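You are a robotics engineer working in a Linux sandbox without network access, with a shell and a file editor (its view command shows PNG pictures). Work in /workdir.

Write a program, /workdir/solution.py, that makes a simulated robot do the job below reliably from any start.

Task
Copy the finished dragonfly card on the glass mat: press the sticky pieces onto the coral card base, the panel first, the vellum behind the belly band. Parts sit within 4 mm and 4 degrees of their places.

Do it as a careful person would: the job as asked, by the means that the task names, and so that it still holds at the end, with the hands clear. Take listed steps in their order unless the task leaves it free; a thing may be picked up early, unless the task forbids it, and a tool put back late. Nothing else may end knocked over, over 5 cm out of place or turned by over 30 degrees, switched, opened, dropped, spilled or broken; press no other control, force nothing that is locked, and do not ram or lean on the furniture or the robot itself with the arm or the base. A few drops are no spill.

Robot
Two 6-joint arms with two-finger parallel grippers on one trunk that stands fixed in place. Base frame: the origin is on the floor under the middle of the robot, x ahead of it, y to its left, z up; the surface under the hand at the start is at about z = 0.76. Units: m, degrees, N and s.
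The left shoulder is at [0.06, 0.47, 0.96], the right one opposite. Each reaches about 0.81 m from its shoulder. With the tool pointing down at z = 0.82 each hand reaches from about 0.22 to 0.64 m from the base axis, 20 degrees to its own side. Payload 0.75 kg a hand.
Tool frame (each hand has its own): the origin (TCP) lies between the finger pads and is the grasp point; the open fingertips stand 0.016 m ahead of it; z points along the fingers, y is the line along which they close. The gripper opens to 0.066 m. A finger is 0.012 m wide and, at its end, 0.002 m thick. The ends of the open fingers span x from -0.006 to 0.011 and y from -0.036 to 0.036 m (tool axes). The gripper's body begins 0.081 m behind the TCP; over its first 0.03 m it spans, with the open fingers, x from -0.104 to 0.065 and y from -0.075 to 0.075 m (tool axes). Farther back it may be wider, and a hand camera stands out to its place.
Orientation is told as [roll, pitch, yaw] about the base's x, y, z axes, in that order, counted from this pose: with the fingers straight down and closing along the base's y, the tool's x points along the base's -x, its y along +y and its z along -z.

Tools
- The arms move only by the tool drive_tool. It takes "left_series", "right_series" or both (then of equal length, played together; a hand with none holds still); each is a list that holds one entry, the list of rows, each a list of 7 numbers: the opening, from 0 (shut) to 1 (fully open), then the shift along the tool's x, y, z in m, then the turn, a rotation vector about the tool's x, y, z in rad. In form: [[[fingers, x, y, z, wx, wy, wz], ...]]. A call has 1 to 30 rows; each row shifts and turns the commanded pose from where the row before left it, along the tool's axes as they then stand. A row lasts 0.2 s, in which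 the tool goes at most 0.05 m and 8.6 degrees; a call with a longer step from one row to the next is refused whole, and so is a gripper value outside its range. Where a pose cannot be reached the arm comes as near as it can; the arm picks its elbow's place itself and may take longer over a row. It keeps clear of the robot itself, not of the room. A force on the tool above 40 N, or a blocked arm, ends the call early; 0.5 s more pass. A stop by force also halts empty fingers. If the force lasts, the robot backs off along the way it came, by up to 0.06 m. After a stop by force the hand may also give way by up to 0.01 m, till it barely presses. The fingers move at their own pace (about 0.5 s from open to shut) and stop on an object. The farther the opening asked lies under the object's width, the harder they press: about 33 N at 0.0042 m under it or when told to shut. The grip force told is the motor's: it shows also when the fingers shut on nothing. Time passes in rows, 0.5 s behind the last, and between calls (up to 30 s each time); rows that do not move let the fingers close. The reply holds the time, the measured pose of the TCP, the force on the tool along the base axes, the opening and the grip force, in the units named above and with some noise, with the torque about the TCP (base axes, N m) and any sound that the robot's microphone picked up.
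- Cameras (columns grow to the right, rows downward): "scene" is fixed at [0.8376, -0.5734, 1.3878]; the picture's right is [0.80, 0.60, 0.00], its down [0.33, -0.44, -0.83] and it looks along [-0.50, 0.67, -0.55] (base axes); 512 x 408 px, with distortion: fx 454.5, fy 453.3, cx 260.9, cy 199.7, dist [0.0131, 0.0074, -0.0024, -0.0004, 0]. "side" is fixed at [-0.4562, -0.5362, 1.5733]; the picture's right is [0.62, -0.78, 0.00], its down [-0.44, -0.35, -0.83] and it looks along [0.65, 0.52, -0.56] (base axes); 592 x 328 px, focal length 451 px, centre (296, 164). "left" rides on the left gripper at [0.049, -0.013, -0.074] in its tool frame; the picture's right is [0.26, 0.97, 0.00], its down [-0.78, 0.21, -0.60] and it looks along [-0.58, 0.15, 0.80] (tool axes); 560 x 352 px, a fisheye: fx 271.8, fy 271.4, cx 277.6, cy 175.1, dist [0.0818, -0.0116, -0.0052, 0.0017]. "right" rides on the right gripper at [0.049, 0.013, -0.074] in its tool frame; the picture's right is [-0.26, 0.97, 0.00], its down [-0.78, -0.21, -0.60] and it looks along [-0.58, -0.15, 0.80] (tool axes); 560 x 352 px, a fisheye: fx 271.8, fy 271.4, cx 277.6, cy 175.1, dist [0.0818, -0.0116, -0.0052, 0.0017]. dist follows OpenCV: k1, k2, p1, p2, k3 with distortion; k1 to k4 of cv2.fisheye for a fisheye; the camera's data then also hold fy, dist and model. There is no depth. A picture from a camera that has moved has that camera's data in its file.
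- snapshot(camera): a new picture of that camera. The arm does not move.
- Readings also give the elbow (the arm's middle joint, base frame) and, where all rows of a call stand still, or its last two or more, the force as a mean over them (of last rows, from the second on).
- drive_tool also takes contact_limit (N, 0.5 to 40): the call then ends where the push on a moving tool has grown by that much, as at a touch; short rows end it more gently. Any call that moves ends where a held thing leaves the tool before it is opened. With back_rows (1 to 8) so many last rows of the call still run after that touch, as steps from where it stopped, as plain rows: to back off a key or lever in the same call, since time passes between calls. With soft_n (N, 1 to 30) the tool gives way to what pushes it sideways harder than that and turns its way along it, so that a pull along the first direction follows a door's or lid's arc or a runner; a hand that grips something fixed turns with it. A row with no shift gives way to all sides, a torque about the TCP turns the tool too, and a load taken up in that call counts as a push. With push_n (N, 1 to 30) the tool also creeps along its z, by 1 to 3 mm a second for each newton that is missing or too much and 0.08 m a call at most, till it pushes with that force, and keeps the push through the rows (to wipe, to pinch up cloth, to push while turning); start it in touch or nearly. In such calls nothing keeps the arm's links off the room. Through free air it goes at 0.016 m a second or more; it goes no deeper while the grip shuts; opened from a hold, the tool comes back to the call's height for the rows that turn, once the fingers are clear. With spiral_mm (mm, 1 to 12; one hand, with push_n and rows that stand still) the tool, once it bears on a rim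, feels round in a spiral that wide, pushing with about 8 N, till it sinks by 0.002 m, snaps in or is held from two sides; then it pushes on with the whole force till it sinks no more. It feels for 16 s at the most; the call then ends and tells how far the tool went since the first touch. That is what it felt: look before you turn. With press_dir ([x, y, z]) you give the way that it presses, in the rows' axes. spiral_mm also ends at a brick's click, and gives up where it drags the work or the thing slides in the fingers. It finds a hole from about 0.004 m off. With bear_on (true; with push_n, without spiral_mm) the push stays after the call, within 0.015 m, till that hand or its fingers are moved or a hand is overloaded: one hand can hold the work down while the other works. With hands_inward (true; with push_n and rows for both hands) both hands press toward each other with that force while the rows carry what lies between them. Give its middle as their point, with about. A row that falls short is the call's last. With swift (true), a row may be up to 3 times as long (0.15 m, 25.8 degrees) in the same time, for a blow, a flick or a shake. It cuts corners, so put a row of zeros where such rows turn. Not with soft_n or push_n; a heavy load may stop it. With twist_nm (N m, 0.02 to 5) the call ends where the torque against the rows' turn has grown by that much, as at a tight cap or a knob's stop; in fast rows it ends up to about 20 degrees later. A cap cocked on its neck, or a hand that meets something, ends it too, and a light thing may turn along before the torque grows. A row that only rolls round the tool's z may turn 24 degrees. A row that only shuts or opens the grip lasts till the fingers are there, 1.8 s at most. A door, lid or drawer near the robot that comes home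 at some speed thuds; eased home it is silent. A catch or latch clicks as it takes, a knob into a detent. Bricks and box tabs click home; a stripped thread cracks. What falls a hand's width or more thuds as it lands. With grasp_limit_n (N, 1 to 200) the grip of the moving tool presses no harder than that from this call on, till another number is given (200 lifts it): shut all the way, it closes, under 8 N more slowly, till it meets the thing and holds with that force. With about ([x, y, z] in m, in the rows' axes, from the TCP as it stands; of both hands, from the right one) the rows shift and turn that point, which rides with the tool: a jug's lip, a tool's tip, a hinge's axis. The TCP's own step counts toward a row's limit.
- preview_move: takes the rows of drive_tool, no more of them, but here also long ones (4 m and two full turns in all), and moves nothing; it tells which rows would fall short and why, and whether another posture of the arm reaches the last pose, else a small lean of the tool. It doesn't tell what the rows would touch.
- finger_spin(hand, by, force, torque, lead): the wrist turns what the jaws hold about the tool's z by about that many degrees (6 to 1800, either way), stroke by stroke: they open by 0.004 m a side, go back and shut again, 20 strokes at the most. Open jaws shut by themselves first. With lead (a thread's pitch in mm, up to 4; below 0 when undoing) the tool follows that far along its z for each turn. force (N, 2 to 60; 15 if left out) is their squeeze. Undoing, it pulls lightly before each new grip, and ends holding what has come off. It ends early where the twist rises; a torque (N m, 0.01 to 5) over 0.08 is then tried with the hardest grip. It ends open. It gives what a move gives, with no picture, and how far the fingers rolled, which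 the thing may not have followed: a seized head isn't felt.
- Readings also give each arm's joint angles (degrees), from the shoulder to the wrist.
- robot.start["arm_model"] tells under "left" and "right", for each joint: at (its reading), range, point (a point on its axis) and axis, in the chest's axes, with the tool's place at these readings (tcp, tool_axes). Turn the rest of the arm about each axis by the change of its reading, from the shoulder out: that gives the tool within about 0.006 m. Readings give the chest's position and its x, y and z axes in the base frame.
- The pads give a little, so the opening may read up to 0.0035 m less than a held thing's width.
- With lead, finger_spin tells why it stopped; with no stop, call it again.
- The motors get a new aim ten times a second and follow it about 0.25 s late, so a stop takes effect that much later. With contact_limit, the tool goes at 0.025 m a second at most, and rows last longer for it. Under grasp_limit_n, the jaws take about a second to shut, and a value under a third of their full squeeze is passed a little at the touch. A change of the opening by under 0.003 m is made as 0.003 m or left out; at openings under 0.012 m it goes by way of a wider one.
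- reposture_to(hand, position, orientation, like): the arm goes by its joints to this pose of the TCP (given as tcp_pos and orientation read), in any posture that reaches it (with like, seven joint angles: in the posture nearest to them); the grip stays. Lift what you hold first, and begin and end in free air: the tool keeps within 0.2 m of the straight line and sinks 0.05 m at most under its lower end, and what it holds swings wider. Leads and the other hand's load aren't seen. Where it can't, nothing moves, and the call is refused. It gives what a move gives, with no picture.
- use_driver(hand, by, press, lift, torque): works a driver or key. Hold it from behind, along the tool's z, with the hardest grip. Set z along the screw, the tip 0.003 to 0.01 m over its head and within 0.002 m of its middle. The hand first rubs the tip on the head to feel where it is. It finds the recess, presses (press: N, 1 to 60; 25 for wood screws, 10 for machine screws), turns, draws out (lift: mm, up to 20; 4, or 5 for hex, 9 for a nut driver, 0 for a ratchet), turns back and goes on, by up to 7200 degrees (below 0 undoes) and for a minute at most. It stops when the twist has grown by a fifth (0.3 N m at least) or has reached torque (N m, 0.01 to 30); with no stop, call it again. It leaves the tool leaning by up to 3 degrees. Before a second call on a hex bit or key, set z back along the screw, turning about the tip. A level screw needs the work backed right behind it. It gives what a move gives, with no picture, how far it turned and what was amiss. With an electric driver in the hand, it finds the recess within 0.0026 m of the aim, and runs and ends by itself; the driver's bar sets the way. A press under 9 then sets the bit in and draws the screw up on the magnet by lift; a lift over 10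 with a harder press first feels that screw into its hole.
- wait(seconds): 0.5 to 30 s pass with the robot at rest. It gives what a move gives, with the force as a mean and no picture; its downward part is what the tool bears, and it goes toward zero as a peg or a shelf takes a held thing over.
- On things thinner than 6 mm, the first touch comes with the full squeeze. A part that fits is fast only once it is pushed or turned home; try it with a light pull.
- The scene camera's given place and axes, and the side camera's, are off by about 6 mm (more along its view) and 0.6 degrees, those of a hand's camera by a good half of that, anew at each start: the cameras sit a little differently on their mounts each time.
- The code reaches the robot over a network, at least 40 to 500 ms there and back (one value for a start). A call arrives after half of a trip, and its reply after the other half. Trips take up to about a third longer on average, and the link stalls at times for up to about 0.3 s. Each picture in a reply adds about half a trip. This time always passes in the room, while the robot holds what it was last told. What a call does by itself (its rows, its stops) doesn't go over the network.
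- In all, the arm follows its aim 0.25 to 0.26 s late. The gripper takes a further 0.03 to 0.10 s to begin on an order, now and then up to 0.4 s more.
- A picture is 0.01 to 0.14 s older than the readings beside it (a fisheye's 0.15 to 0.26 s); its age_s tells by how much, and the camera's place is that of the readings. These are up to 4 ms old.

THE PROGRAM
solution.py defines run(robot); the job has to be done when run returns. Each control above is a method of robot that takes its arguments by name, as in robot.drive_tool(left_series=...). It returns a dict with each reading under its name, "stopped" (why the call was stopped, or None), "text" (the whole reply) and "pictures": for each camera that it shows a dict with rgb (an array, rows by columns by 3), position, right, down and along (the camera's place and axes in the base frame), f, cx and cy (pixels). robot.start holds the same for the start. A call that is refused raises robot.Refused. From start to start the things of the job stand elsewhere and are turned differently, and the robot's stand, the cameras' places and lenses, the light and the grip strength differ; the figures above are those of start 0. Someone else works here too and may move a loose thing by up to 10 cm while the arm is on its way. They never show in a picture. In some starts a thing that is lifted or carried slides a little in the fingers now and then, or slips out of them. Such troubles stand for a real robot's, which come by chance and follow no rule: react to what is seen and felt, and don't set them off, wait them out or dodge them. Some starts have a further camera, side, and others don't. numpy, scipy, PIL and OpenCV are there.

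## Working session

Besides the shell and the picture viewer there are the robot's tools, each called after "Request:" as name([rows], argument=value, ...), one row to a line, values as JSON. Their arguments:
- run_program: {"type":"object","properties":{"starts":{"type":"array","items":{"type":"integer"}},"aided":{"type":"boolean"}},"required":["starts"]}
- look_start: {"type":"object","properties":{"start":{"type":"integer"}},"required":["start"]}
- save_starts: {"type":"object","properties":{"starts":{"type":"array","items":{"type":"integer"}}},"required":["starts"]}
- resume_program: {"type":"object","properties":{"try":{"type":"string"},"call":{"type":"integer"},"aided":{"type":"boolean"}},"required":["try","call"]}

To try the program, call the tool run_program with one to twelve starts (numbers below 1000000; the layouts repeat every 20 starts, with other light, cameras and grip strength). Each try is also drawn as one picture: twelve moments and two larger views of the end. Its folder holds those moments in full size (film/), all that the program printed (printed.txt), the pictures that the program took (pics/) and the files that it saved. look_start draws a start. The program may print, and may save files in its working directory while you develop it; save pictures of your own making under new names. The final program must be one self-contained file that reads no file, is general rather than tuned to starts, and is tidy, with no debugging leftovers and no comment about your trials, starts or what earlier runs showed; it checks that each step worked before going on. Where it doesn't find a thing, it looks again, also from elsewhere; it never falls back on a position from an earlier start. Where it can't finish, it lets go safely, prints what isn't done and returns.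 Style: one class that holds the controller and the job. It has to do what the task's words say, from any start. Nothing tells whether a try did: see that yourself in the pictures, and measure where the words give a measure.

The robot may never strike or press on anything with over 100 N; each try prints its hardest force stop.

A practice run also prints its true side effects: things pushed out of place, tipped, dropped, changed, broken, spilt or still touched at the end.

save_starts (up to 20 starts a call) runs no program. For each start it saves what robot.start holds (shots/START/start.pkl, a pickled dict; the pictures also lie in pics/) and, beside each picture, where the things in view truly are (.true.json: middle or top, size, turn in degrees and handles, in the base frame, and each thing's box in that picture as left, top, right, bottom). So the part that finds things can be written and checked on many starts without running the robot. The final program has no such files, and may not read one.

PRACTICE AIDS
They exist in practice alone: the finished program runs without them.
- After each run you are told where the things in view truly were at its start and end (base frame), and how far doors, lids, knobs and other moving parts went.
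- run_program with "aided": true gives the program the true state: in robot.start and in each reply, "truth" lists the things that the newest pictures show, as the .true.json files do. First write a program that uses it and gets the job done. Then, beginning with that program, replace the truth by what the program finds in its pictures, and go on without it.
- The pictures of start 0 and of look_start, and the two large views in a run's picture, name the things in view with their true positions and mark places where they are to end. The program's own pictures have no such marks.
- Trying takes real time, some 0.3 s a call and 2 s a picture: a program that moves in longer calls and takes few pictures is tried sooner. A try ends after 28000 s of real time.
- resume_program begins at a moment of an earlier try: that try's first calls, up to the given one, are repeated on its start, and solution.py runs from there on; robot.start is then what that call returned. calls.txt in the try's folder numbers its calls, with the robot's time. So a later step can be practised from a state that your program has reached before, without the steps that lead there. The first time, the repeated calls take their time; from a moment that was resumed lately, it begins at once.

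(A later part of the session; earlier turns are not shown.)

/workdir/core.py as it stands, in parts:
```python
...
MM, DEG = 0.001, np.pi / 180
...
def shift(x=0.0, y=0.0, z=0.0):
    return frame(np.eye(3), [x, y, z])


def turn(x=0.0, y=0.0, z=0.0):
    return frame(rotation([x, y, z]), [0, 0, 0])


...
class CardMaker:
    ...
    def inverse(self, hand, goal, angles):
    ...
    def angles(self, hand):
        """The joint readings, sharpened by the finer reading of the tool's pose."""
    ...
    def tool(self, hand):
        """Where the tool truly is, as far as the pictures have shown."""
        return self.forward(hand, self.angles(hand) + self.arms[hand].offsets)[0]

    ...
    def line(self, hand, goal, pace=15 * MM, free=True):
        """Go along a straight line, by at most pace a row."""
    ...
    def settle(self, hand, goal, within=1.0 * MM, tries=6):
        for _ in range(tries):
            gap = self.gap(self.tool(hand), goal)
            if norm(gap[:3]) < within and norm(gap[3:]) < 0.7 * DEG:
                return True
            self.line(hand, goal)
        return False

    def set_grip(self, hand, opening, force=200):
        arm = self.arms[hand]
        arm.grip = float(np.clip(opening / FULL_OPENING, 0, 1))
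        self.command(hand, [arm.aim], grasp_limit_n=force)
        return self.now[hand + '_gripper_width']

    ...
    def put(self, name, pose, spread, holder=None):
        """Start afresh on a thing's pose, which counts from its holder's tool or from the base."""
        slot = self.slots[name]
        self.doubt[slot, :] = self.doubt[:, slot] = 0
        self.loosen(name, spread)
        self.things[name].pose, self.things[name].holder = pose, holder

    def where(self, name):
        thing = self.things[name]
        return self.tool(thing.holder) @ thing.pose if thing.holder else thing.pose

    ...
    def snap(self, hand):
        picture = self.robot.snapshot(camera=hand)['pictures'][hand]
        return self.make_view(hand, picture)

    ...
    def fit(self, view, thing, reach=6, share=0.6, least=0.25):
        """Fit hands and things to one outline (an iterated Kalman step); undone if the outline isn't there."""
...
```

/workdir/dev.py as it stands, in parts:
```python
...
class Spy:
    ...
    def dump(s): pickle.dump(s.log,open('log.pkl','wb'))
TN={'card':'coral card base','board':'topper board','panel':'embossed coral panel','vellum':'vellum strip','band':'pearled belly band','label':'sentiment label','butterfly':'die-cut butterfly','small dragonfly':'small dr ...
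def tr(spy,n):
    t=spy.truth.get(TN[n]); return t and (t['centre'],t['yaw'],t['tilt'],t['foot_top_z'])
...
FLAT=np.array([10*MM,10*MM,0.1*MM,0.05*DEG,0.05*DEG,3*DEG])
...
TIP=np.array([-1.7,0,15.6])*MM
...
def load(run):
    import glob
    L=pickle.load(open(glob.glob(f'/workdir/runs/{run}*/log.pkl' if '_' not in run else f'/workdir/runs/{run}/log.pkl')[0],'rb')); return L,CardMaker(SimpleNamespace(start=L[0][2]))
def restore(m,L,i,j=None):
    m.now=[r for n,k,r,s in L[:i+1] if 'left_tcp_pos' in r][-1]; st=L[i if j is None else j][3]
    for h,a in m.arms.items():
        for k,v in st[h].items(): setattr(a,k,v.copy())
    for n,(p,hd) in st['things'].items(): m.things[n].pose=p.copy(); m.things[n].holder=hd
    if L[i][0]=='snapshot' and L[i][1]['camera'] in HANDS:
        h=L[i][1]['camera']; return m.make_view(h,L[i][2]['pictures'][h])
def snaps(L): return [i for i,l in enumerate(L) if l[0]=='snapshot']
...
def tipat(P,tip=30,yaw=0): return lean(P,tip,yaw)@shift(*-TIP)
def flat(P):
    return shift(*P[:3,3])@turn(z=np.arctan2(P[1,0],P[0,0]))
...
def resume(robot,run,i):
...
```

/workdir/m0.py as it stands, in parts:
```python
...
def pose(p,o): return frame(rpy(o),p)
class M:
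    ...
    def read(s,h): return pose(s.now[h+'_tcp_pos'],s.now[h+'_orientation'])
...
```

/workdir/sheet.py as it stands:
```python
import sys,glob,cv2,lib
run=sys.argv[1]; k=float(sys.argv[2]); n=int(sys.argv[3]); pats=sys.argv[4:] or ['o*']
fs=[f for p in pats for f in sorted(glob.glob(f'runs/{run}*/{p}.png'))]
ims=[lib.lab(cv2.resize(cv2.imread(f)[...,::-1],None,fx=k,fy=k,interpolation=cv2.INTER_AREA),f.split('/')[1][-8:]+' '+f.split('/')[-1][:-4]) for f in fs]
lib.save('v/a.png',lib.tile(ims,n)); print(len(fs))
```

Request:
resume_program(try="027_start0", call=191, aided=true)

```text
start 0: the program crashed; ended at 646 s after 178 calls; force stops 0; side effects: none; picture: runs/028_start0/film.png
truly, at the start (base frame, m): embossed coral panel middle [0.377, 0.284, 0.799], turned -90.0 degrees; vellum strip middle [0.296, -0.127, 0.782], turned -95.0 degrees; pearled belly band middle [0.351, -0.132, 0.783], turned -95.0 degrees; sentiment label middle [0.401, -0.192, 0.783], turned -95.0 degrees; die-cut butterfly middle [0.312, -0.227, 0.784], turned -95.0 degrees; small dragonfly middle [0.45, -0.194, 0.784], turned -95.0 degrees; large dragonfly middle [0.432, -0.088, 0.784], turned -95.0 degrees; topper board middle [0.371, -0.134, 0.771], turned -95.0 degrees; coral card base middle [0.385, 0.1, 0.777], turned -90.0 degrees; card platform middle [0.385, 0.1, 0.769], turned -90.0 degrees; yellow blending tool middle [0.56, -0.255, 0.796], turned -90.0 degrees; pink dye pad lid middle [0.586, -0.105, 0.778], turned -67.0 degrees; pink dye ink pad middle [0.586, -0.105, 0.773], turned -67.0 degrees; coral dye pad lid middle [0.602, -0.143, 0.778], turned -67.0 degrees; panel board middle [0.377, 0.284, 0.779], turned -90.0 degrees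; coral dye ink pad middle [0.602, -0.143, 0.773], turned -67.0 degrees
truly, at the end (base frame, m): embossed coral panel middle [0.387, 0.099, 0.779], turned -90.0 degrees; vellum strip middle [0.341, 0.1, 0.78], turned -91.0 degrees; pearled belly band middle [0.335, 0.103, 0.781], turned -92.0 degrees; sentiment label middle [0.434, 0.066, 0.781], turned -89.0 degrees; die-cut butterfly middle [0.444, 0.131, 0.782], turned -80.0 degrees; small dragonfly middle [0.397, 0.068, 0.782], turned -89.0 degrees; large dragonfly middle [0.432, -0.088, 0.784], turned -95.0 degrees; coral card base middle [0.386, 0.1, 0.777], turned -90.0 degrees; card platform middle [0.386, 0.1, 0.769], turned -90.0 degrees; panel board middle [0.377, 0.284, 0.779], turned -90.0 degrees; topper board middle [0.372, -0.134, 0.771], turned -95.0 degrees; pink dye pad lid middle [0.586, -0.105, 0.778], turned -67.0 degrees; orange card flap middle [0.634, 0.026, 0.768], turned to -0.0 degrees (shut 0.0, open 178.0); pink dye ink pad middle [0.586, -0.105, 0.773], turned -67.0 degrees; coral dye pad lid middle [0.602, -0.143, 0.778], turned -67.0 degrees; coral dye ink pad middle [0.602, -0.143, 0.773], turned -67.0 degrees
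truly, parts that move: orange card flap turns from 0 (shut) to 178 (open) degrees: -0 at the start, -0 to -0 on the way, -0 at the end; dragonfly greeting card front turns from 0 (shut) to 178 (open) degrees: -0 at the start, -0 to -0 on the way, -0 at the end
9.0, 0, [0.78, 0.784])
 touch [ 0.32 -0.33  0.14  0.23  0.05  0.05] None
 push 5 [ 0.    1.38  0.45 -1.74  0.47  0.  ] moved [-0.14 -0.06 -0.11 -0.24 -0.69  0.4 ] [2.99, 4.39, 14.22]
 PRESSED ([0.395, 0.068, 0.782], -89.0, 0, [0.78, 0.784]) ([0.385, 0.1, 0.777], -90.0, 0, [0.776, 0.778])
butterfly hover True (87, 88, 88) [ 316.6  -230.25  785.94   -0.01   -0.01  -95.05]
 down [ 0.14  0.39  0.34  0.38  0.05 -0.11]
 grip 0.0186 4.5 [ 0.01 -0.5   0.83  0.34  0.1   0.08]
 lifted False (14, 61, 88) [ 317.81 -231.2   811.5     0.11    0.23  -95.23] 0.0186 ([0.316, -0.227, 0.81], -86.0, 1, [0.808, 0.813])
 board ([0.372, -0.134, 0.771], -95.0, 0, [0.76, 0.782])
 over True (46, 46, 156) False (12, 59, 88)
 down [-0.08 -1.14 -0.52 -0.27  0.13  0.02]
 laid True (88, 88, 88) [-0.9   1.29  0.55  0.01  0.    9.1 ] ([0.443, 0.132, 0.782], -80.0, 0, [0.78, 0.784])
 touch [ 0.29  0.26  0.32  0.22  0.18 -0.01] None
 push 10 [ 0.    3.14  1.04 -2.82  1.65  0.  ] moved [-0.46 -1.41 -0.67 -0.11 -0.9   0.37] None
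 PRESSED ([0.443, 0.131, 0.782], -80.0, 0, [0.78, 0.784]) ([0.385, 0.1, 0.777], -90.0, 0, [0.776, 0.778])
band hover False (27, 148, 148) [342.91 100.85 781.42  -0.02   0.02 -90.41]
 down [-0.23 -0.16  1.84  0.24  0.11 -0.13]
 grip 0.0 0.9 [ 0.9   0.73  2.65  0.39 -0.02 -0.  ]
 lifted False (30, 53, 148) [344.13 100.86 808.43   0.39   0.18 -90.33] 0.0 ([0.335, 0.103, 0.781], -92.0, 0, [0.781, 0.782])
([0.386, 0.1, 0.777], -90.0, 0, [0.776, 0.778])
25 [([0.386, 0.1, 0.777], -90.0, 0, [0.776, 0.778]), ([0.434, 0.066, 0.781], -89.0, 0, [0.78, 0.782]), ([0.432, -0.088, 0.784], -95.0, 0, [0.782, 0.786]), ([0.397, 0.068, 0.782], -89.0, 0, [0.78, 0.784]), ([0.444, 0.131, 0.782], -80.0, 0, [0.78, 0.784])]
Traceback (most recent call last):
  File "solution.py", line 663, in run
    m.line(h,B@turn(x=-a*DEG)@inv(B)@T,8*MM); m.snap(h); spy.snapshot(camera='scene'); print(a,[tr(spy,k) for k in ('card','label','large dragonfly','small dragonfly','butterfly')])
    ~~~~~~^^^^^^^^^^^^^^^^^^^^^^^^^^^^^^^^^^
  File "solution.py", line 235, in line
    angles = self.inverse(hand, pose, angles)
  File "solution.py", line 153, in inverse
    raise RuntimeError(f'the {hand} hand cannot reach {goal[:3, 3].round(3)}')
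RuntimeError: the right hand cannot reach [0.36 0.07 0.95]
```

```bash
cd /workdir; cat runs/028_start0/printed.txt | head -60; ls runs/028_start0; python sheet.py 028 0.45 3
```

```text
resumed; differs by [-0.  0.  0.]
large dragonfly hover True (112, 117, 117) [435.67 -90.3  785.93  -0.    -0.   -95.44]
 down [-1.54  0.52 -0.81 -0.18 -0.2   0.04]
 grip 0.0465 2.8 [-1.17 -0.23  0.3  -0.14 -0.14 -0.12]
STOPPED 211 stopped in row 3 (right hand): the held thing left the tool; the commanded pose is now the measured one
 lifted False (35, 71, 117) [435.32 -88.97 798.28   0.01   0.27 -95.6 ] 0.0184 ([0.432, -0.088, 0.784], -95.0, 0, [0.782, 0.786])
 board ([0.372, -0.134, 0.771], -95.0, 0, [0.76, 0.782])
 over True (49, 50, 156) False (5, 49, 117)
 down [ 1.12  0.3   0.21  0.07 -0.13  0.03]
 laid False (10, 117, 117) [-0.01 -0.22 -0.    0.    0.   -0.14] ([0.432, -0.088, 0.784], -95.0, 0, [0.782, 0.786])
 touch [-0.43 -1.54 -3.47  0.01  0.36  0.03] None
 push 10 [ 0.    2.96  0.98 -1.4   1.63  0.  ] moved [-0.05 -0.34 -0.13 -0.36 -0.57  0.26] [2.32, 7.05, 21.74]
 PRESSED ([0.432, -0.088, 0.784], -95.0, 0, [0.782, 0.786]) ([0.385, 0.1, 0.777], -90.0, 0, [0.776, 0.778])
label hover True (113, 113, 113) [ 405.12 -194.29  784.41    0.     -0.01  -95.2 ]
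 down [ 1.64  0.81  0.82  0.12 -0.33  0.08]
 grip 0.0129 4.1 [-0.02  0.66  1.06  0.17 -0.25 -0.  ]
 lifted False (38, 72, 113) [ 406.64 -194.39  810.49    0.6     0.24  -95.55] 0.0129 ([0.404, -0.192, 0.81], -95.0, 1, [0.808, 0.811])
 board ([0.372, -0.134, 0.771], -95.0, 0, [0.76, 0.782])
 over True (53, 60, 156) True (69, 72, 113)
 down [-0.36  0.17  0.6   0.02 -0.06  0.02]
 laid True (113, 113, 113) [ 0.29 -0.62  0.37 -0.    0.    0.22] ([0.433, 0.066, 0.781], -89.0, 0, [0.78, 0.782])
 touch [ 0.86 -0.61 -0.02 -0.23  0.15 -0.2 ] None
 push 10 [ 0.    2.86  0.92 -4.13  0.93  0.  ] moved [-0.05  0.06 -0.56 -1.08 -1.76  1.16] [-0.62, 5.62, 19.93]
 PRESSED ([0.433, 0.066, 0.781], -89.0, 0, [0.78, 0.782]) ([0.385, 0.1, 0.777], -90.0, 0, [0.776, 0.778])
small dragonfly hover True (121, 126, 126) [ 454.94 -195.5   785.85   -0.01   -0.01  -95.53]
 down [-0.17 -0.59 -2.43 -0.19  0.22  0.12]
 grip 0.0226 3.9 [-0.55 -0.56 -1.76 -0.16  0.17  0.15]
 lifted True (70, 112, 126) [ 453.94 -195.19  810.1    -0.38    0.12  -95.62] 0.0226 ([0.451, -0.193, 0.809], -95.0, 0, [0.807, 0.811])
 board ([0.372, -0.134, 0.771], -95.0, 0, [0.76, 0.782])
 over True (52, 53, 156) True (86, 113, 126)
 down [-0.93 -0.15 -0.41 -0.35  0.46  0.05]
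 laid True (123, 126, 126) [ 0.14 -1.07  0.22 -0.    0.    0.12] ([0.395, 0.068, 0.782], -89.0, 0, [0.78, 0.784])
 touch [ 0.32 -0.33  0.14  0.23  0.05  0.05] None
 push 5 [ 0.    1.38  0.45 -1.74  0.47  0.  ] moved [-0.14 -0.06 -0.11 -0.24 -0.69  0.4 ] [2.99, 4.39, 14.22]
 PRESSED ([0.395, 0.068, 0.782], -89.0, 0, [0.78, 0.784]) ([0.385, 0.1, 0.777], -90.0, 0, [0.776, 0.778])
butterfly hover True (87, 88, 88) [ 316.6  -230.25  785.94   -0.01   -0.01  -95.05]
 down [ 0.14  0.39  0.34  0.38  0.05 -0.11]
 grip 0.0186 4.5 [ 0.01 -0.5   0.83  0.34  0.1   0.08]
 lifted False (14, 61, 88) [ 317.81 -231.2   811.5     0.11    0.23  -95.23] 0.0186 ([0.316, -0.227, 0.81], -86.0, 1, [0.808, 0.813])
 board ([0.372, -0.134, 0.771], -95.0, 0, [0.76, 0.782])
 over True (46, 46, 156) False (12, 59, 88)
 down [-0.08 -1.14 -0.52 -0.27  0.13  0.02]
 laid True (88, 88, 88) [-0.9   1.29  0.55  0.01  0.    9.1 ] ([0.443, 0.132, 0.782], -80.0, 0, [0.78, 0.784])
 touch [ 0.29  0.26  0.32  0.22  0.18 -0.01] None
 push 10 [ 0.    3.14  1.04 -2.82  1.65  0.  ] moved [-0.46 -1.41 -0.67 -0.11 -0.9   0.37] None
 PRESSED ([0.443, 0.131, 0.782], -80.0, 0, [0.78, 0.784]) ([0.385, 0.1, 0.777], -90.0, 0, [0.776, 0.778])
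band hover False (27, 148, 148) [342.91 100.85 781.42  -0.02   0.02 -90.41]
 down [-0.23 -0.16  1.84  0.24  0.11 -0.13]
 grip 0.0 0.9 [ 0.9   0.73  2.65  0.39 -0.02 -0.  ]
 lifted False (30, 53, 148) [344.13 100.86 808.43   0.39   0.18 -90.33] 0.0 ([0.335, 0.103, 0.781], -92.0, 0, [0.781, 0.782])
([0.386, 0.1, 0.777], -90.0, 0, [0.776, 0.778])
25 [([0.386, 0.1, 0.777], -90.0, 0, [0.776, 0.778]), ([0.434, 0.066, 0.781], -89.0, 0, [0.78, 0.782]), ([0.432, -0.088, 0.784], -95.0, 0, [0.782, 0.786]), ([0.397, 0.068, 0.782], -89.0, 0, [0.78, 0.784]), ([0.444, 0.131, 0.782], -80.0, 0, [0.78, 0.784])]
Traceback (most recent call last):
  File "solution.py", line 663, in run
    m.line(h,B@turn(x=-a*DEG)@inv(B)@T,8*MM); m.snap(h); spy.snapshot(camera='scene'); print(a,[tr(spy,k) for k in ('card','label','large dragonfly','small dragonfly','butterfly')])
    ~~~~~~^^^^^^^^^^^^^^^^^^^^^^^^^^^^^^^^^^
calls.txt
film
film.png
log.pkl
o01_hover.png
o02_lift.png
o03_over.png
o04_laid.png
o05_hover.png
o06_lift.png
o07_over.png
o08_laid.png
o09_hover.png
o10_lift.png
o11_over.png
o12_laid.png
o13_hover.png
o14_lift.png
o15_over.png
o16_laid.png
pics
printed.txt
solution.py
16
```

View /workdir/v/a.png

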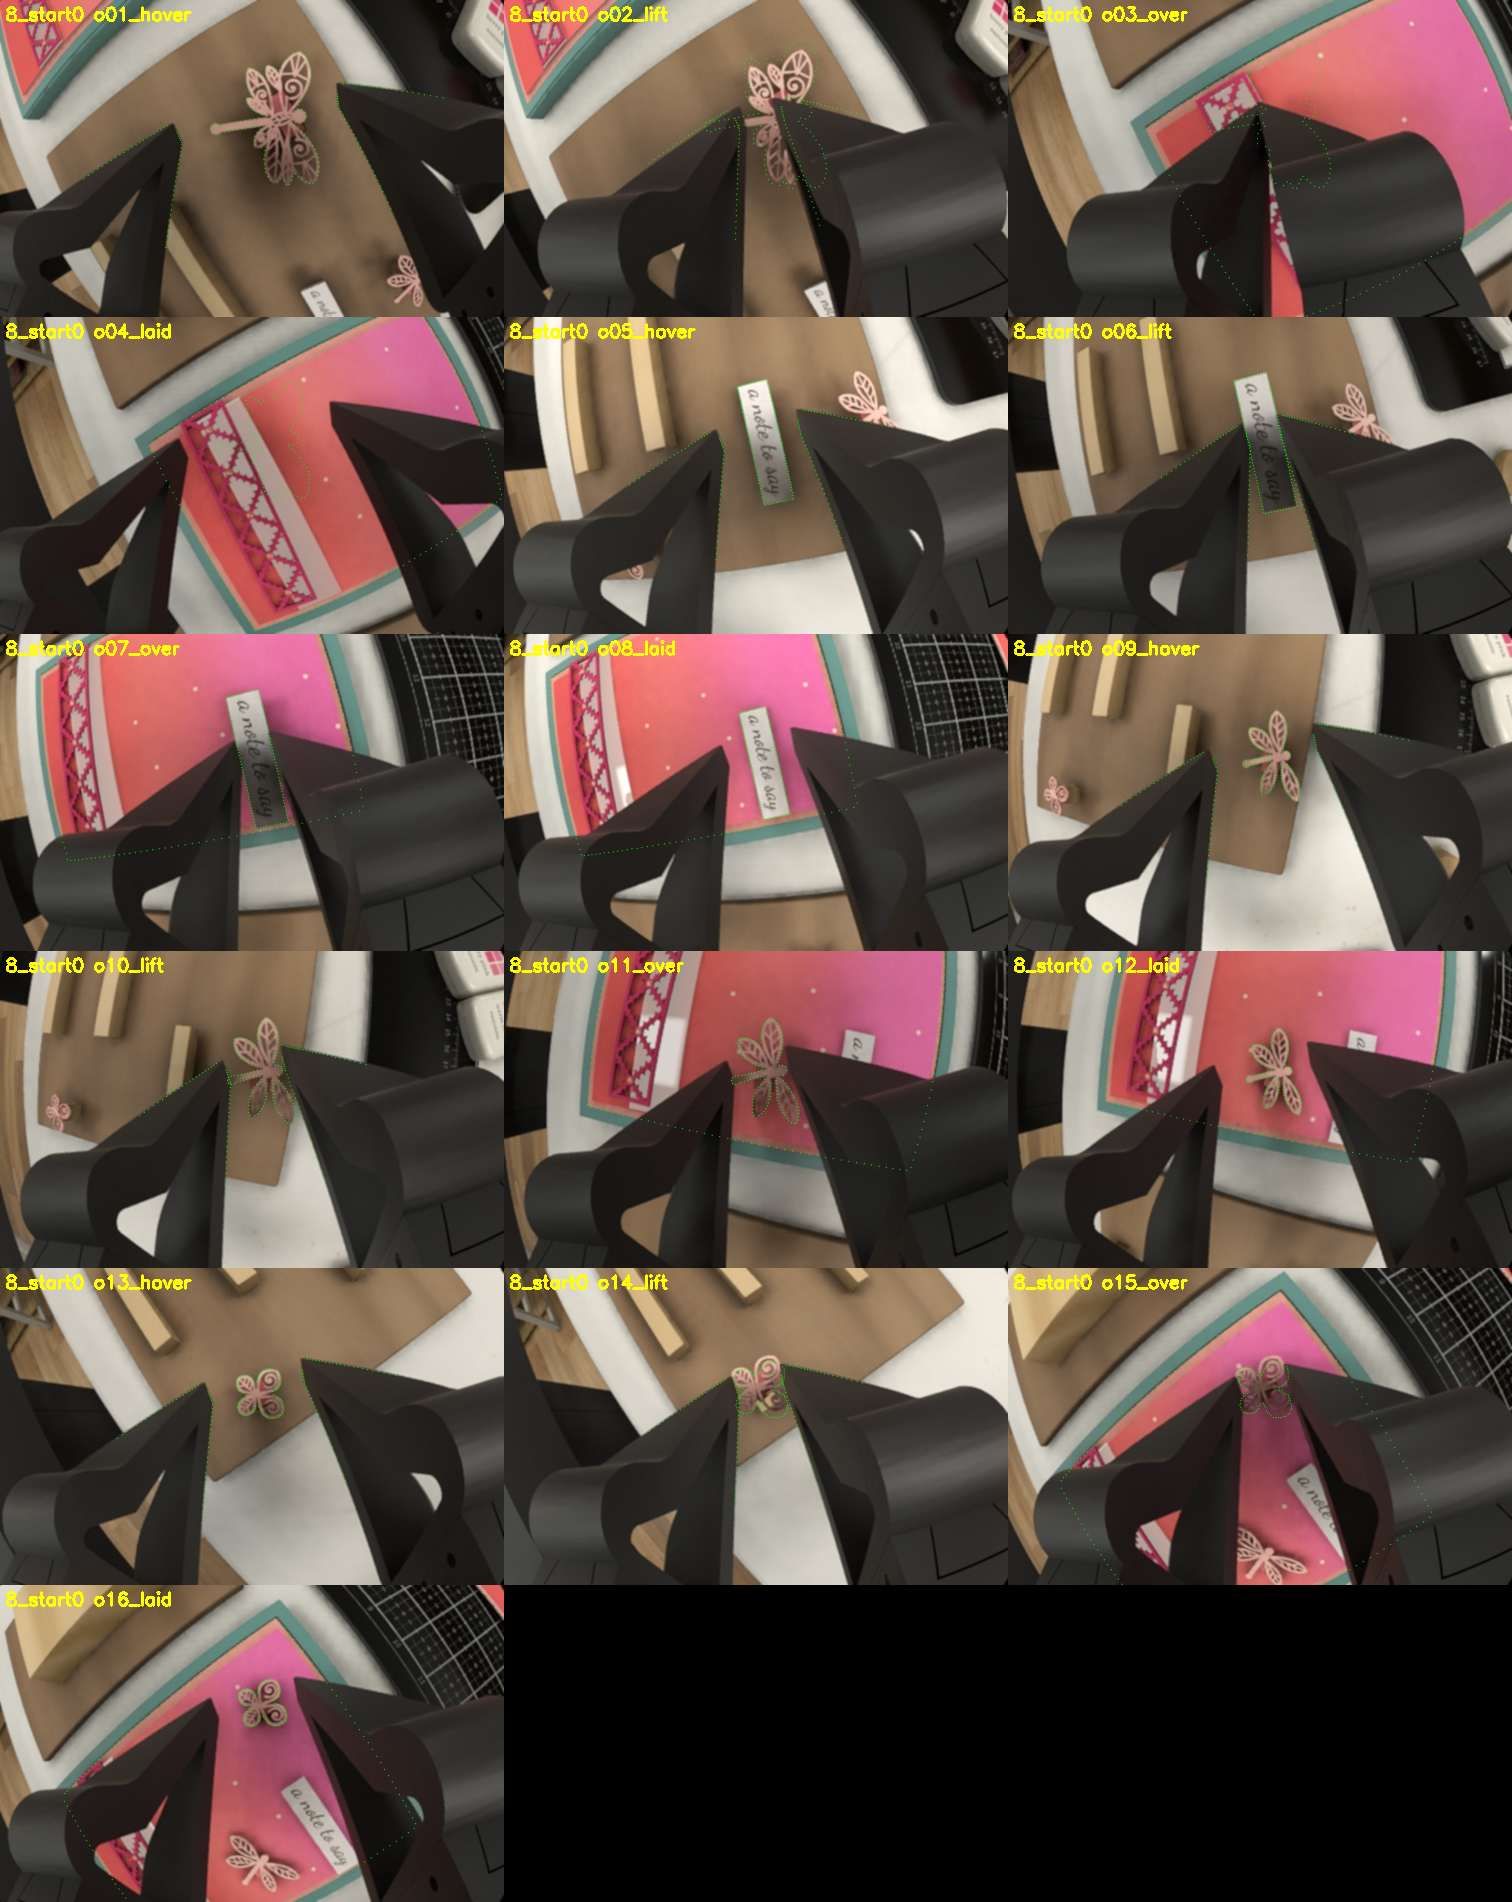

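```bash
cd /workdir; cat runs/027_start0/printed.txt; cat > t18.py <<'E'
exec(open('core.py').read()); exec(open('dev.py').read())
L,m=load('028')
last=None
for i,(n,kw,r,st) in enumerate(L):
    if i<150 or i>240: continue
    t={x['name']:x for x in r.get('truth') or []}
    b=t.get(TN['band'])
    if 'right_tcp_pos' in r:
        restore(m,L,i); T=m.tool('right'); tip=(inv(m.things['card'].pose)@T@shift(*TIP))[:3,3]*1e3
        print(i,n,tip.round(1),r['right_gripper_width'],r['right_ft_force'],b and (b['centre'],b['yaw']))
    else: print(i,n,b and (b['centre'],b['yaw']))
E
python t18.py
```

```text
resumed; differs by [-0.  0.  0.]
True (53, 55, 156) True (49, 55, 148)
True (148, 148, 148)
 touch [-0.71  0.89  1.25  0.28 -0.24 -0.11] None
 push 10 [ 0.    2.8   0.91 -2.81  1.16  0.  ] moved [-0.13 -0.24 -0.15 -0.38 -1.08  0.71] [5.12, 9.86, 21.19]
 touch [ 2.31  2.47  1.11  0.27 -0.22 -0.01] None
 push 10 [ 0.    2.63  0.86 -2.86  0.97  0.  ] moved [ 0.41 -0.07 -0.24 -0.75 -1.18  1.17] [-4.26, -1.18, 20.92]
 touch [-0.49  0.58  0.88 -0.05  0.16  0.19] None
 push 10 [ 0.    2.98  0.96 -2.88  1.29  0.  ] moved [ 0.08 -0.02 -0.22 -0.66 -1.28  0.58] [-1.92, 2.27, 20.06]
([0.341, 0.1, 0.781], -90.0, 0, [0.78, 0.781])
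band hover True (141, 141, 148) [ 355.24 -135.44  782.28    0.      0.    -95.69]
 down [ 2.02 -0.37  0.56  0.   -0.45 -0.42]
 grip 0.0264 4.4 [ 0.38 -0.31  1.25 -0.24 -0.28 -0.04]
 lifted True (110, 110, 148) [ 355.4  -138.57  806.67    0.27    0.2   -95.99] 0.0264 ([0.352, -0.136, 0.808], -95.0, 0, [0.807, 0.808])
 board ([0.373, -0.135, 0.771], -95.0, 0, [0.76, 0.782])
 over True (45, 52, 156) True (110, 110, 148)
 down [-1.19 -0.32  1.31 -0.37  0.09 -0.14]
 laid True (123, 148, 148) [-1.32 -1.38  0.44  0.    0.   -0.19] ([0.34, 0.101, 0.782], -90.0, 1, [0.781, 0.783])
 touch [ 0.06  0.53  1.73  0.33  0.07 -0.08] None
 push 10 [ 0.    2.8   0.92 -2.85  1.16  0.  ] moved [ 0.28 -0.48 -1.19 -0.17 -1.14  0.77] [9.63, 18.35, 19.48]
 touch [ 0.78  0.53  0.55  0.15 -0.01 -0.31] None
 push 10 [ 0.    2.64  0.87 -2.81  1.    0.  ] moved [-0.01 -0.11 -0.37 -0.5  -1.05  0.95] [-1.24, 0.38, 20.82]
 touch [-0.3   0.4   1.22  0.08  0.21  0.11] None
 push 10 [ 0.    2.96  0.96 -2.87  1.28  0.  ] moved [-0.07 -0.56 -1.11 -0.68 -1.19  0.75] [-2.89, -0.87, 19.91]
 PRESSED ([0.34, 0.101, 0.781], -90.0, 0, [0.781, 0.782]) ([0.385, 0.1, 0.777], -90.0, 0, [0.776, 0.778])
band hover True (127, 141, 148) [342.91 100.79 781.32  -0.01   0.03 -90.38]
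 down [ 0.23  0.41  1.99  0.09  0.05 -0.16]
 grip 0.0268 3.2 [ 1.93  0.57  2.18  0.16  0.07 -0.18]
 lifted True (109, 110, 148) [345.32 100.6  805.87  -0.37   0.2  -90.48] 0.0268 ([0.343, 0.101, 0.805], -90.0, 0, [0.805, 0.806])
([0.387, 0.1, 0.801], -90.0, 0, [0.8, 0.802])
LOOSE
 over False (26, 49, 156) True (109, 110, 148)
 down [ 0.05  0.29  0.75 -0.01 -0.01  0.04]
 laid True (147, 148, 148) [-1.93 -0.14  0.09  0.    0.01  0.22] ([0.341, 0.101, 0.782], -89.0, 1, [0.781, 0.783])
label hover True (113, 113, 113) [ 406.37 -194.32  784.43    0.01   -0.01  -95.1 ]
 down [ 0.05  0.22 -0.27  0.07  0.07  0.01]
 grip 0.0129 4.2 [ 1.91  1.14  2.    0.26 -0.46 -0.08]
 lifted False (40, 76, 113) [ 407.19 -194.8   809.91    0.32   -0.04  -95.29] 0.0129 ([0.406, -0.192, 0.81], -95.0, 1, [0.809, 0.812])
 board ([0.373, -0.135, 0.771], -95.0, 0, [0.76, 0.782])
 over True (59, 60, 156) True (75, 77, 113)
 down [-1.8   0.01 -0.79 -0.11  0.16  0.03]
 laid True (113, 113, 113) [ 0.15 -2.37  0.64 -0.    0.    0.31] ([0.432, 0.065, 0.782], -89.0, 1, [0.781, 0.784])
 touch [ 1.31  0.44  0.73  0.09  0.03 -0.35] None
 push 10 [ 0.    2.86  0.92 -4.14  0.93  0.  ] moved [-0.31 -0.2  -0.27 -1.35 -1.77  1.33] [-6.25, -0.81, 20.7]
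 touch [ 0.64  0.46  0.93  0.18  0.15 -0.22] None
 push 10 [ 0.    2.8   0.9  -4.18  0.84  0.  ] moved [-0.14  0.   -0.63 -0.89 -1.6   1.26] [0.75, 4.57, 22.94]
 touch [-0.79 -0.39  0.58 -0.02  0.49 -0.02] None
 push 10 [ 0.    2.91  0.93 -4.21  0.98  0.  ] moved [ 0.01 -1.26 -0.81 -1.01 -1.33  1.02] [1.1, 5.07, 22.84]
 PRESSED ([0.432, 0.061, 0.782], -89.0, 1, [0.781, 0.784]) ([0.386, 0.096, 0.777], -90.0, 1, [0.776, 0.779])
label hover True (86, 113, 113) [434.32  64.24 783.03  -0.03   0.01 -89.61]
 down [-0.09 -0.32 -0.24 -0.14  0.01 -0.14]
 grip 0.0129 3.9 [-1.92  1.54 -0.42 -0.07 -0.    0.05]
 lifted True (46, 63, 113) [432.57  63.5  811.86   1.36  -0.05 -87.58] 0.0129 ([0.43, 0.065, 0.81], -88.0, 1, [0.809, 0.811])
([0.386, 0.097, 0.777], -90.0, 1, [0.776, 0.779])
LOOSE
 over True (54, 61, 156) True (54, 68, 113)
 down [-0.91  0.74  0.69 -0.12  0.19 -0.08]
 laid True (113, 113, 113) [-1.09 -1.86  0.42 -0.   -0.   -0.11] ([0.433, 0.063, 0.782], -90.0, 1, [0.781, 0.784])
150 snapshot ([0.352, -0.133, 0.783], -95.0)
151 drive_tool [235.3 -31.9  13. ] 0.0448 [0.6, 0.0, 4.6] ([0.352, -0.133, 0.783], -95.0)
152 drive_tool [235.  -32.6  -1.4] 0.0448 [1.0, 0.1, 4.0] ([0.352, -0.133, 0.783], -95.0)
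153 drive_tool [235.7 -32.4  -1.8] 0.0448 [2.7, 2.8, -6.2] ([0.352, -0.133, 0.783], -95.0)
154 drive_tool [235.9 -32.2  -1.6] 0.0448 [0.5, 1.8, -7.7] ([0.352, -0.133, 0.783], -95.0)
155 drive_tool [235.4 -29.6   3.1] 0.0448 [5.1, 4.1, -6.6] ([0.352, -0.133, 0.783], -95.0)
156 drive_tool [235.4 -31.3   3.8] 0.0264 [2.4, 1.7, -0.4] ([0.353, -0.135, 0.783], -95.0)
157 drive_tool [236.5 -31.2  28.8] 0.0264 [0.7, 1.3, -6.1] ([0.352, -0.136, 0.807], -95.0)
158 snapshot ([0.352, -0.136, 0.808], -95.0)
159 drive_tool [ -2.8 -44.8  26.9] 0.0264 [-8.9, -14.1, 2.3] ([0.341, 0.103, 0.806], -89.0)
160 drive_tool [ -2.  -42.1  16.6] 0.0264 [2.7, 2.4, 3.5] ([0.343, 0.102, 0.796], -89.0)
161 snapshot ([0.343, 0.102, 0.795], -90.0)
162 drive_tool [  0.5 -44.1   9.1] 0.0264 [2.1, 4.1, 2.0] ([0.341, 0.099, 0.788], -90.0)
163 drive_tool [ -0.9 -43.5  11. ] 0.0264 [-8.3, -13.9, 1.6] ([0.342, 0.101, 0.79], -90.0)
164 drive_tool [ -1.1 -45.    5.1] 0.0264 [-5.5, -8.5, 3.4] ([0.34, 0.101, 0.784], -90.0)
165 drive_tool [ -3.5 -44.9   5.3] 0.0395 [2.5, 2.4, 2.4] ([0.34, 0.101, 0.782], -90.0)
166 drive_tool [ -2.1 -47.3  23. ] 0.0395 [0.2, 1.3, -6.1] ([0.34, 0.101, 0.782], -90.0)
167 snapshot ([0.34, 0.101, 0.782], -90.0)
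168 drive_tool [ -3.3 -47.4  27. ] 0.0 [5.3, 7.4, -4.9] ([0.34, 0.101, 0.782], -90.0)
169 drive_tool [ -2.5 -47.9  16.9] 0.0 [-1.6, -2.0, 3.2] ([0.34, 0.101, 0.782], -90.0)
170 drive_tool [ -0.9 -46.    9.1] 0.0 [-6.1, -8.6, 3.8] ([0.34, 0.101, 0.782], -90.0)
171 drive_tool [ -1.9 -45.3   5.4] 0.0 [-8.2, -12.0, 5.9] ([0.34, 0.101, 0.782], -90.0)
172 drive_tool [ -1.4 -44.9   4.2] 0.0 [9.1, 16.5, 19.5] ([0.34, 0.101, 0.781], -90.0)
173 drive_tool [ -1.3 -46.3  22.7] 0.0 [-0.1, 1.0, -6.3] ([0.34, 0.101, 0.781], -90.0)
174 drive_tool [ -1.6 -46.   23.5] 0.0 [0.0, 1.1, -7.2] ([0.34, 0.101, 0.781], -90.0)
175 drive_tool [ 38.4 -45.5  17.2] 0.0 [8.1, 13.7, -5.5] ([0.34, 0.101, 0.781], -90.0)
176 drive_tool [ 38.6 -44.8  10. ] 0.0 [0.8, 1.6, 4.1] ([0.34, 0.101, 0.781], -90.0)
177 drive_tool [ 38.9 -45.    7.7] 0.0 [-1.6, -3.4, 3.9] ([0.34, 0.101, 0.781], -90.0)
178 drive_tool [ 38.6 -44.9   9.5] 0.0 [1.4, 1.5, -5.9] ([0.34, 0.101, 0.781], -90.0)
179 drive_tool [ 38.  -45.2   9.7] 0.0 [-6.9, -9.1, 3.9] ([0.34, 0.101, 0.781], -90.0)
180 drive_tool [ 39.5 -46.8   7.3] 0.0 [-2.9, -4.2, 2.8] ([0.34, 0.101, 0.781], -90.0)
181 drive_tool [ 37.8 -44.8  10.1] 0.0 [-0.9, -0.7, -6.2] ([0.34, 0.101, 0.781], -90.0)
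182 drive_tool [ 38.1 -44.7   4.2] 0.0 [2.1, -0.2, 7.4] ([0.341, 0.101, 0.781], -90.0)
183 drive_tool [ 38.3 -44.6   3.8] 0.0 [-1.9, 0.1, 20.7] ([0.341, 0.101, 0.781], -90.0)
184 drive_tool [ 38.  -46.3  22.5] 0.0 [0.8, 1.5, -7.3] ([0.341, 0.101, 0.781], -90.0)
185 drive_tool [ 37.8 -46.2  23.5] 0.0 [0.8, 2.4, -6.9] ([0.341, 0.101, 0.781], -90.0)
186 drive_tool [-43.  -46.2  13.6] 0.0 [-11.6, -17.6, 2.7] ([0.341, 0.101, 0.781], -90.0)
187 drive_tool [-40.9 -45.9   8.5] 0.0 [2.1, 4.1, 3.2] ([0.341, 0.101, 0.781], -90.0)
188 drive_tool [-41.7 -45.6   4.9] 0.0 [-10.4, -18.2, 4.6] ([0.341, 0.102, 0.781], -90.0)
189 drive_tool [-41.  -45.5   3.7] 0.0 [-3.3, 0.0, 19.9] ([0.341, 0.101, 0.781], -90.0)
190 drive_tool [-40.6 -45.6  21.7] 0.0 [6.9, 11.9, -4.3] ([0.34, 0.101, 0.781], -90.0)
191 snapshot ([0.34, 0.101, 0.781], -90.0)
192 drive_tool [-39.8 -46.3  51.4] 0.0 [-0.4, -0.2, -6.6] ([0.34, 0.101, 0.781], -90.0)
193 drive_tool [-39.8 -46.   52.4] 0.0659 [1.9, 3.4, -4.9] ([0.34, 0.101, 0.781], -90.0)
194 drive_tool [181.8  52.1  81.1] 0.0659 [11.0, 8.3, -4.6] ([0.34, 0.101, 0.781], -90.0)
195 snapshot ([0.34, 0.101, 0.781], -90.0)
196 drive_tool [183.6  51.8  81.7] 0.0659 [9.3, 7.1, -4.5] ([0.34, 0.101, 0.781], -90.0)
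197 drive_tool [187.2  45.2  38. ] 0.0659 [2.1, 1.5, 4.0] ([0.34, 0.101, 0.781], -90.0)
198 drive_tool [184.6  43.3  19. ] 0.0659 [1.4, 1.1, 5.0] ([0.34, 0.101, 0.781], -90.0)
199 snapshot ([0.34, 0.101, 0.781], -90.0)
200 drive_tool [186.2  43.7  15.4] 0.0659 [0.1, 1.0, 3.7] ([0.34, 0.101, 0.781], -90.0)
201 drive_tool [184.3  42.3  15.3] 0.0659 [-2.2, -3.4, 3.3] ([0.34, 0.101, 0.781], -90.0)
202 drive_tool [185.5  44.   15.3] 0.0659 [-6.4, -4.3, 2.9] ([0.34, 0.101, 0.781], -90.0)
203 drive_tool [184.8  45.5  20. ] 0.0659 [3.1, 2.3, -6.1] ([0.34, 0.101, 0.781], -90.0)
204 drive_tool [184.1  43.8  18.4] 0.0659 [-6.3, -5.9, 3.3] ([0.34, 0.101, 0.781], -90.0)
205 drive_tool [184.4  44.4  17.3] 0.0659 [-5.6, -4.0, 2.9] ([0.34, 0.101, 0.781], -90.0)
206 drive_tool [186.3  44.    3.2] 0.0659 [1.7, 1.6, 3.7] ([0.34, 0.101, 0.781], -90.0)
207 drive_tool [186.2  43.7   2.2] 0.0659 [-7.0, -4.7, 3.9] ([0.34, 0.101, 0.781], -90.0)
208 drive_tool [185.   44.6   2.6] 0.0659 [-6.9, -6.6, 3.3] ([0.34, 0.101, 0.781], -90.0)
209 drive_tool [184.6  42.2   4.9] 0.0659 [8.3, 6.5, -7.5] ([0.34, 0.101, 0.781], -90.0)
210 drive_tool [185.3  42.6   6. ] 0.0465 [9.7, 6.5, -0.7] ([0.34, 0.101, 0.781], -90.0)
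211 drive_tool [184.   42.2  18.4] 0.0184 [0.8, 0.1, -1.3] ([0.34, 0.101, 0.781], -90.0)
212 snapshot ([0.34, 0.101, 0.781], -90.0)
213 drive_tool [-32.5 -35.   43.5] 0.0 [-8.1, -16.8, 1.8] ([0.34, 0.101, 0.781], -90.0)
214 drive_tool [-33.8 -34.2  14.9] 0.0 [-8.6, -15.1, 2.2] ([0.34, 0.101, 0.781], -90.0)
215 snapshot ([0.34, 0.101, 0.781], -90.0)
216 drive_tool [-32.  -33.9  10. ] 0.0 [9.5, 18.9, -4.5] ([0.34, 0.101, 0.781], -90.0)
217 drive_tool [-28.7 -35.1   5. ] 0.0 [8.4, 16.4, -4.1] ([0.34, 0.101, 0.781], -90.0)
218 drive_tool [-35.1 -33.6  15.2] 0.0 [0.5, 0.2, -5.8] ([0.34, 0.101, 0.781], -90.0)
219 drive_tool [-29.9 -35.6  10. ] 0.0 [10.1, 18.6, -5.5] ([0.34, 0.101, 0.781], -90.0)
220 drive_tool [-31.6 -34.2  12.4] 0.0 [-7.3, -13.8, 3.6] ([0.34, 0.101, 0.781], -90.0)
221 drive_tool [-32.4 -32.9   5. ] 0.0 [-8.6, -13.7, 5.3] ([0.34, 0.101, 0.781], -90.0)
222 drive_tool [-32.4 -32.8   5.1] 0.0604 [1.4, 1.7, 0.8] ([0.329, 0.104, 0.781], -93.0)
223 drive_tool [-33.5 -31.5  31.1] 0.0604 [-0.2, 0.9, -6.1] ([0.329, 0.104, 0.781], -93.0)
224 snapshot ([0.329, 0.104, 0.781], -93.0)
225 drive_tool [-34.2 -30.3  36.8] 0.0 [-0.4, 0.7, -4.3] ([0.329, 0.104, 0.781], -93.0)
226 drive_tool [-30.3 -24.   17.2] 0.0 [-7.9, -12.9, 2.7] ([0.329, 0.104, 0.781], -93.0)
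227 drive_tool [-30.8 -23.3   9.2] 0.0 [-8.9, -14.0, 3.5] ([0.329, 0.104, 0.781], -93.0)
228 drive_tool [-30.8 -23.   10.3] 0.0 [7.8, 13.6, -5.7] ([0.329, 0.104, 0.781], -93.0)
229 drive_tool [-33.3 -21.9  14.9] 0.0 [-0.5, 0.1, -5.9] ([0.329, 0.104, 0.781], -93.0)
230 drive_tool [-30.2 -23.2   7.6] 0.0 [-0.1, -0.6, 3.3] ([0.329, 0.104, 0.781], -93.0)
231 drive_tool [-34.5 -22.2  15.1] 0.0 [1.5, 2.8, -4.6] ([0.329, 0.104, 0.781], -93.0)
232 drive_tool [-33.1 -23.   13.6] 0.0 [9.3, 18.9, -5.9] ([0.329, 0.104, 0.781], -93.0)
233 drive_tool [-30.  -23.9   2.5] 0.0 [4.0, 5.9, 12.1] ([0.329, 0.104, 0.781], -93.0)
234 drive_tool [-29.5 -23.9   2.4] 0.0 [0.9, 6.4, 21.2] ([0.329, 0.103, 0.781], -93.0)
235 drive_tool [-30.9 -24.1  25.8] 0.0 [-0.8, 0.4, -7.2] ([0.329, 0.103, 0.781], -93.0)
236 snapshot ([0.329, 0.103, 0.781], -93.0)
237 drive_tool [-31.  -23.7  56.4] 0.0 [2.6, 5.4, -6.3] ([0.329, 0.103, 0.781], -93.0)
238 drive_tool [-31.7 -23.5  58.3] 0.0655 [0.1, -1.4, -6.4] ([0.329, 0.103, 0.781], -93.0)
239 drive_tool [285.6  16.4  80.7] 0.0655 [9.1, 6.2, -4.0] ([0.329, 0.103, 0.781], -93.0)
240 snapshot ([0.329, 0.103, 0.781], -93.0)
```

```bash
cd /workdir; cat > t19.py <<'E'
exec(open('core.py').read()); exec(open('dev.py').read())
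L,m=load('028')
print(snaps(L)[-12:],len(L))
restore(m,L,snaps(L)[-4])
for i in snaps(L)[-6:]: print(i,L[i][1])
h='right'
B=m.things['card'].pose@shift(0,-.044,.15); T=tipat(B@shift(x=.02))
q0=m.inverse(h,T,m.angles(h))
for ax in ('x','y'):
  for s in (1,-1):
    q=q0
    for a in range(0,121,10):
        try: q=m.inverse(h,B@turn(**{ax:s*a*DEG})@inv(B)@T,q)
        except RuntimeError: break
    print(ax,s,a)
E
python t19.py
```

```text
[300, 309, 313, 317, 328, 331, 340, 349, 353, 365, 368, 369] 370
340 {'camera': 'right'}
349 {'camera': 'right'}
353 {'camera': 'right'}
365 {'camera': 'right'}
368 {'camera': 'right'}
369 {'camera': 'scene'}
x 1 40
x -1 40
y 1 100
y -1 20
```

```bash
cd /workdir; cat > e23.py <<'E'
def run(robot):
    spy,m=resume(robot,'028',349); h='right'
    try:
        m.line(h,shift(z=.03)@m.tool(h))
        n='vellum'; m.put(n,m.where('card')@shift(0,-.044,.0025),FLAT*.1)
        m.set_grip(h,.06); G=lambda dz:tipat(flat(m.where(n))@shift(0,-.004,dz))
        m.line(h,G(.03)); m.line(h,G(.012)); v=m.snap(h); print(m.fit(v,m.things['card'],4),m.last); m.settle(h,G(.008)); m.line(h,G(-.003),2*MM,free=False)
        print(m.set_grip(h,0,10)); m.snap(h)
        m.line(h,shift(z=.16)@m.tool(h),8*MM); T=m.tool(h); B=shift(*T[:3,3])@turn(z=-90*DEG)
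        for a in (0,20,35,50,60,70):
            m.line(h,B@turn(y=a*DEG)@inv(B)@T,8*MM); m.snap(h); spy.snapshot(camera='scene'); print(a,[tr(spy,k) and tr(spy,k)[:3] for k in ('card','label','band','small dragonfly','butterfly')])
    finally: spy.dump()
E
cat core.py dev.py e23.py > solution.py
```

```text
(no output)
```

Request:
resume_program(try="028_start0", call=349, aided=true)

```text
start 0: the program ran to its end; ended at 662 s after 33 calls; force stops 0; side effects: dc panel is still touched; dc vellum is still touched; dc band is still touched; picture: runs/029_start0/film.png
truly, at the start (base frame, m): embossed coral panel middle [0.377, 0.284, 0.799], turned -90.0 degrees; vellum strip middle [0.296, -0.127, 0.782], turned -95.0 degrees; pearled belly band middle [0.351, -0.132, 0.783], turned -95.0 degrees; sentiment label middle [0.401, -0.192, 0.783], turned -95.0 degrees; die-cut butterfly middle [0.312, -0.227, 0.784], turned -95.0 degrees; small dragonfly middle [0.45, -0.194, 0.784], turned -95.0 degrees; large dragonfly middle [0.432, -0.088, 0.784], turned -95.0 degrees; topper board middle [0.371, -0.134, 0.771], turned -95.0 degrees; coral card base middle [0.385, 0.1, 0.777], turned -90.0 degrees; card platform middle [0.385, 0.1, 0.769], turned -90.0 degrees; yellow blending tool middle [0.56, -0.255, 0.796], turned -90.0 degrees; pink dye pad lid middle [0.586, -0.105, 0.778], turned -67.0 degrees; pink dye ink pad middle [0.586, -0.105, 0.773], turned -67.0 degrees; coral dye pad lid middle [0.602, -0.143, 0.778], turned -67.0 degrees; panel board middle [0.377, 0.284, 0.779], turned -90.0 degrees; coral dye ink pad middle [0.602, -0.143, 0.773], turned -67.0 degrees
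truly, at the end (base frame, m): embossed coral panel middle [0.386, 0.11, 0.952], turned -89.0 degrees; vellum strip middle [0.341, 0.108, 0.953], turned -90.0 degrees; pearled belly band middle [0.341, 0.108, 0.957], turned -89.0 degrees; sentiment label middle [0.434, 0.098, 0.921], turned -89.0 degrees; die-cut butterfly middle [0.443, 0.118, 0.983], turned -62.0 degrees; small dragonfly middle [0.396, 0.097, 0.923], turned -88.0 degrees; large dragonfly middle [0.432, -0.088, 0.784], turned -95.0 degrees; coral card base middle [0.385, 0.1, 0.777], turned -90.0 degrees; card platform middle [0.385, 0.1, 0.769], turned -90.0 degrees; panel board middle [0.377, 0.284, 0.779], turned -90.0 degrees; topper board middle [0.372, -0.134, 0.771], turned -95.0 degrees; orange card flap middle [0.634, 0.026, 0.768], turned to -0.0 degrees (shut 0.0, open 178.0); pink dye pad lid middle [0.586, -0.105, 0.778], turned -67.0 degrees; pink dye ink pad middle [0.586, -0.105, 0.773], turned -67.0 degrees; coral dye pad lid middle [0.602, -0.143, 0.778], turned -67.0 degrees; orange greeting card middle [0.676, 0.012, 0.767], turned -112.0 degrees
truly, parts that move: orange card flap turns from 0 (shut) to 178 (open) degrees: -0 at the start, -0 to -0 on the way, -0 at the end; dragonfly greeting card front turns from 0 (shut) to 178 (open) degrees: -0 at the start, -0 to -0 on the way, -0 at the end
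resumed; differs by [-0.  0.  0.]
True (67, 71, 156)
0.0268
0 [([0.385, 0.1, 0.777], -90.0, 0), ([0.439, 0.059, 0.938], -90.0, 1), ([0.347, 0.098, 0.937], -91.0, 1), ([0.401, 0.061, 0.938], -90.0, 1), ([0.449, 0.123, 0.939], -81.0, 1)]
20 [([0.385, 0.1, 0.777], -90.0, 0), ([0.434, 0.071, 0.921], -89.0, 21), ([0.341, 0.105, 0.936], -89.0, 21), ([0.396, 0.072, 0.923], -89.0, 21), ([0.444, 0.132, 0.945], -79.0, 21)]
35 [([0.385, 0.1, 0.777], -90.0, 0), ([0.432, 0.08, 0.924], -89.0, 36), ([0.339, 0.109, 0.947], -89.0, 36), ([0.394, 0.08, 0.927], -89.0, 36), ([0.441, 0.132, 0.964], -77.0, 36)]
50 [([0.385, 0.1, 0.777], -90.0, 0), ([0.429, 0.086, 0.92], -89.0, 51), ([0.336, 0.108, 0.951], -89.0, 51), ([0.391, 0.086, 0.923], -89.0, 51), ([0.439, 0.127, 0.971], -75.0, 51)]
60 [([0.385, 0.1, 0.777], -90.0, 0), ([0.431, 0.089, 0.913], -90.0, 60), ([0.339, 0.106, 0.948], -90.0, 60), ([0.394, 0.088, 0.916], -90.0, 60), ([0.442, 0.12, 0.97], -72.0, 60)]
70 [([0.385, 0.1, 0.777], -90.0, 0), ([0.434, 0.098, 0.921], -89.0, 71), ([0.341, 0.108, 0.957], -89.0, 71), ([0.396, 0.097, 0.923], -88.0, 71), ([0.443, 0.118, 0.983], -62.0, 71)]
```

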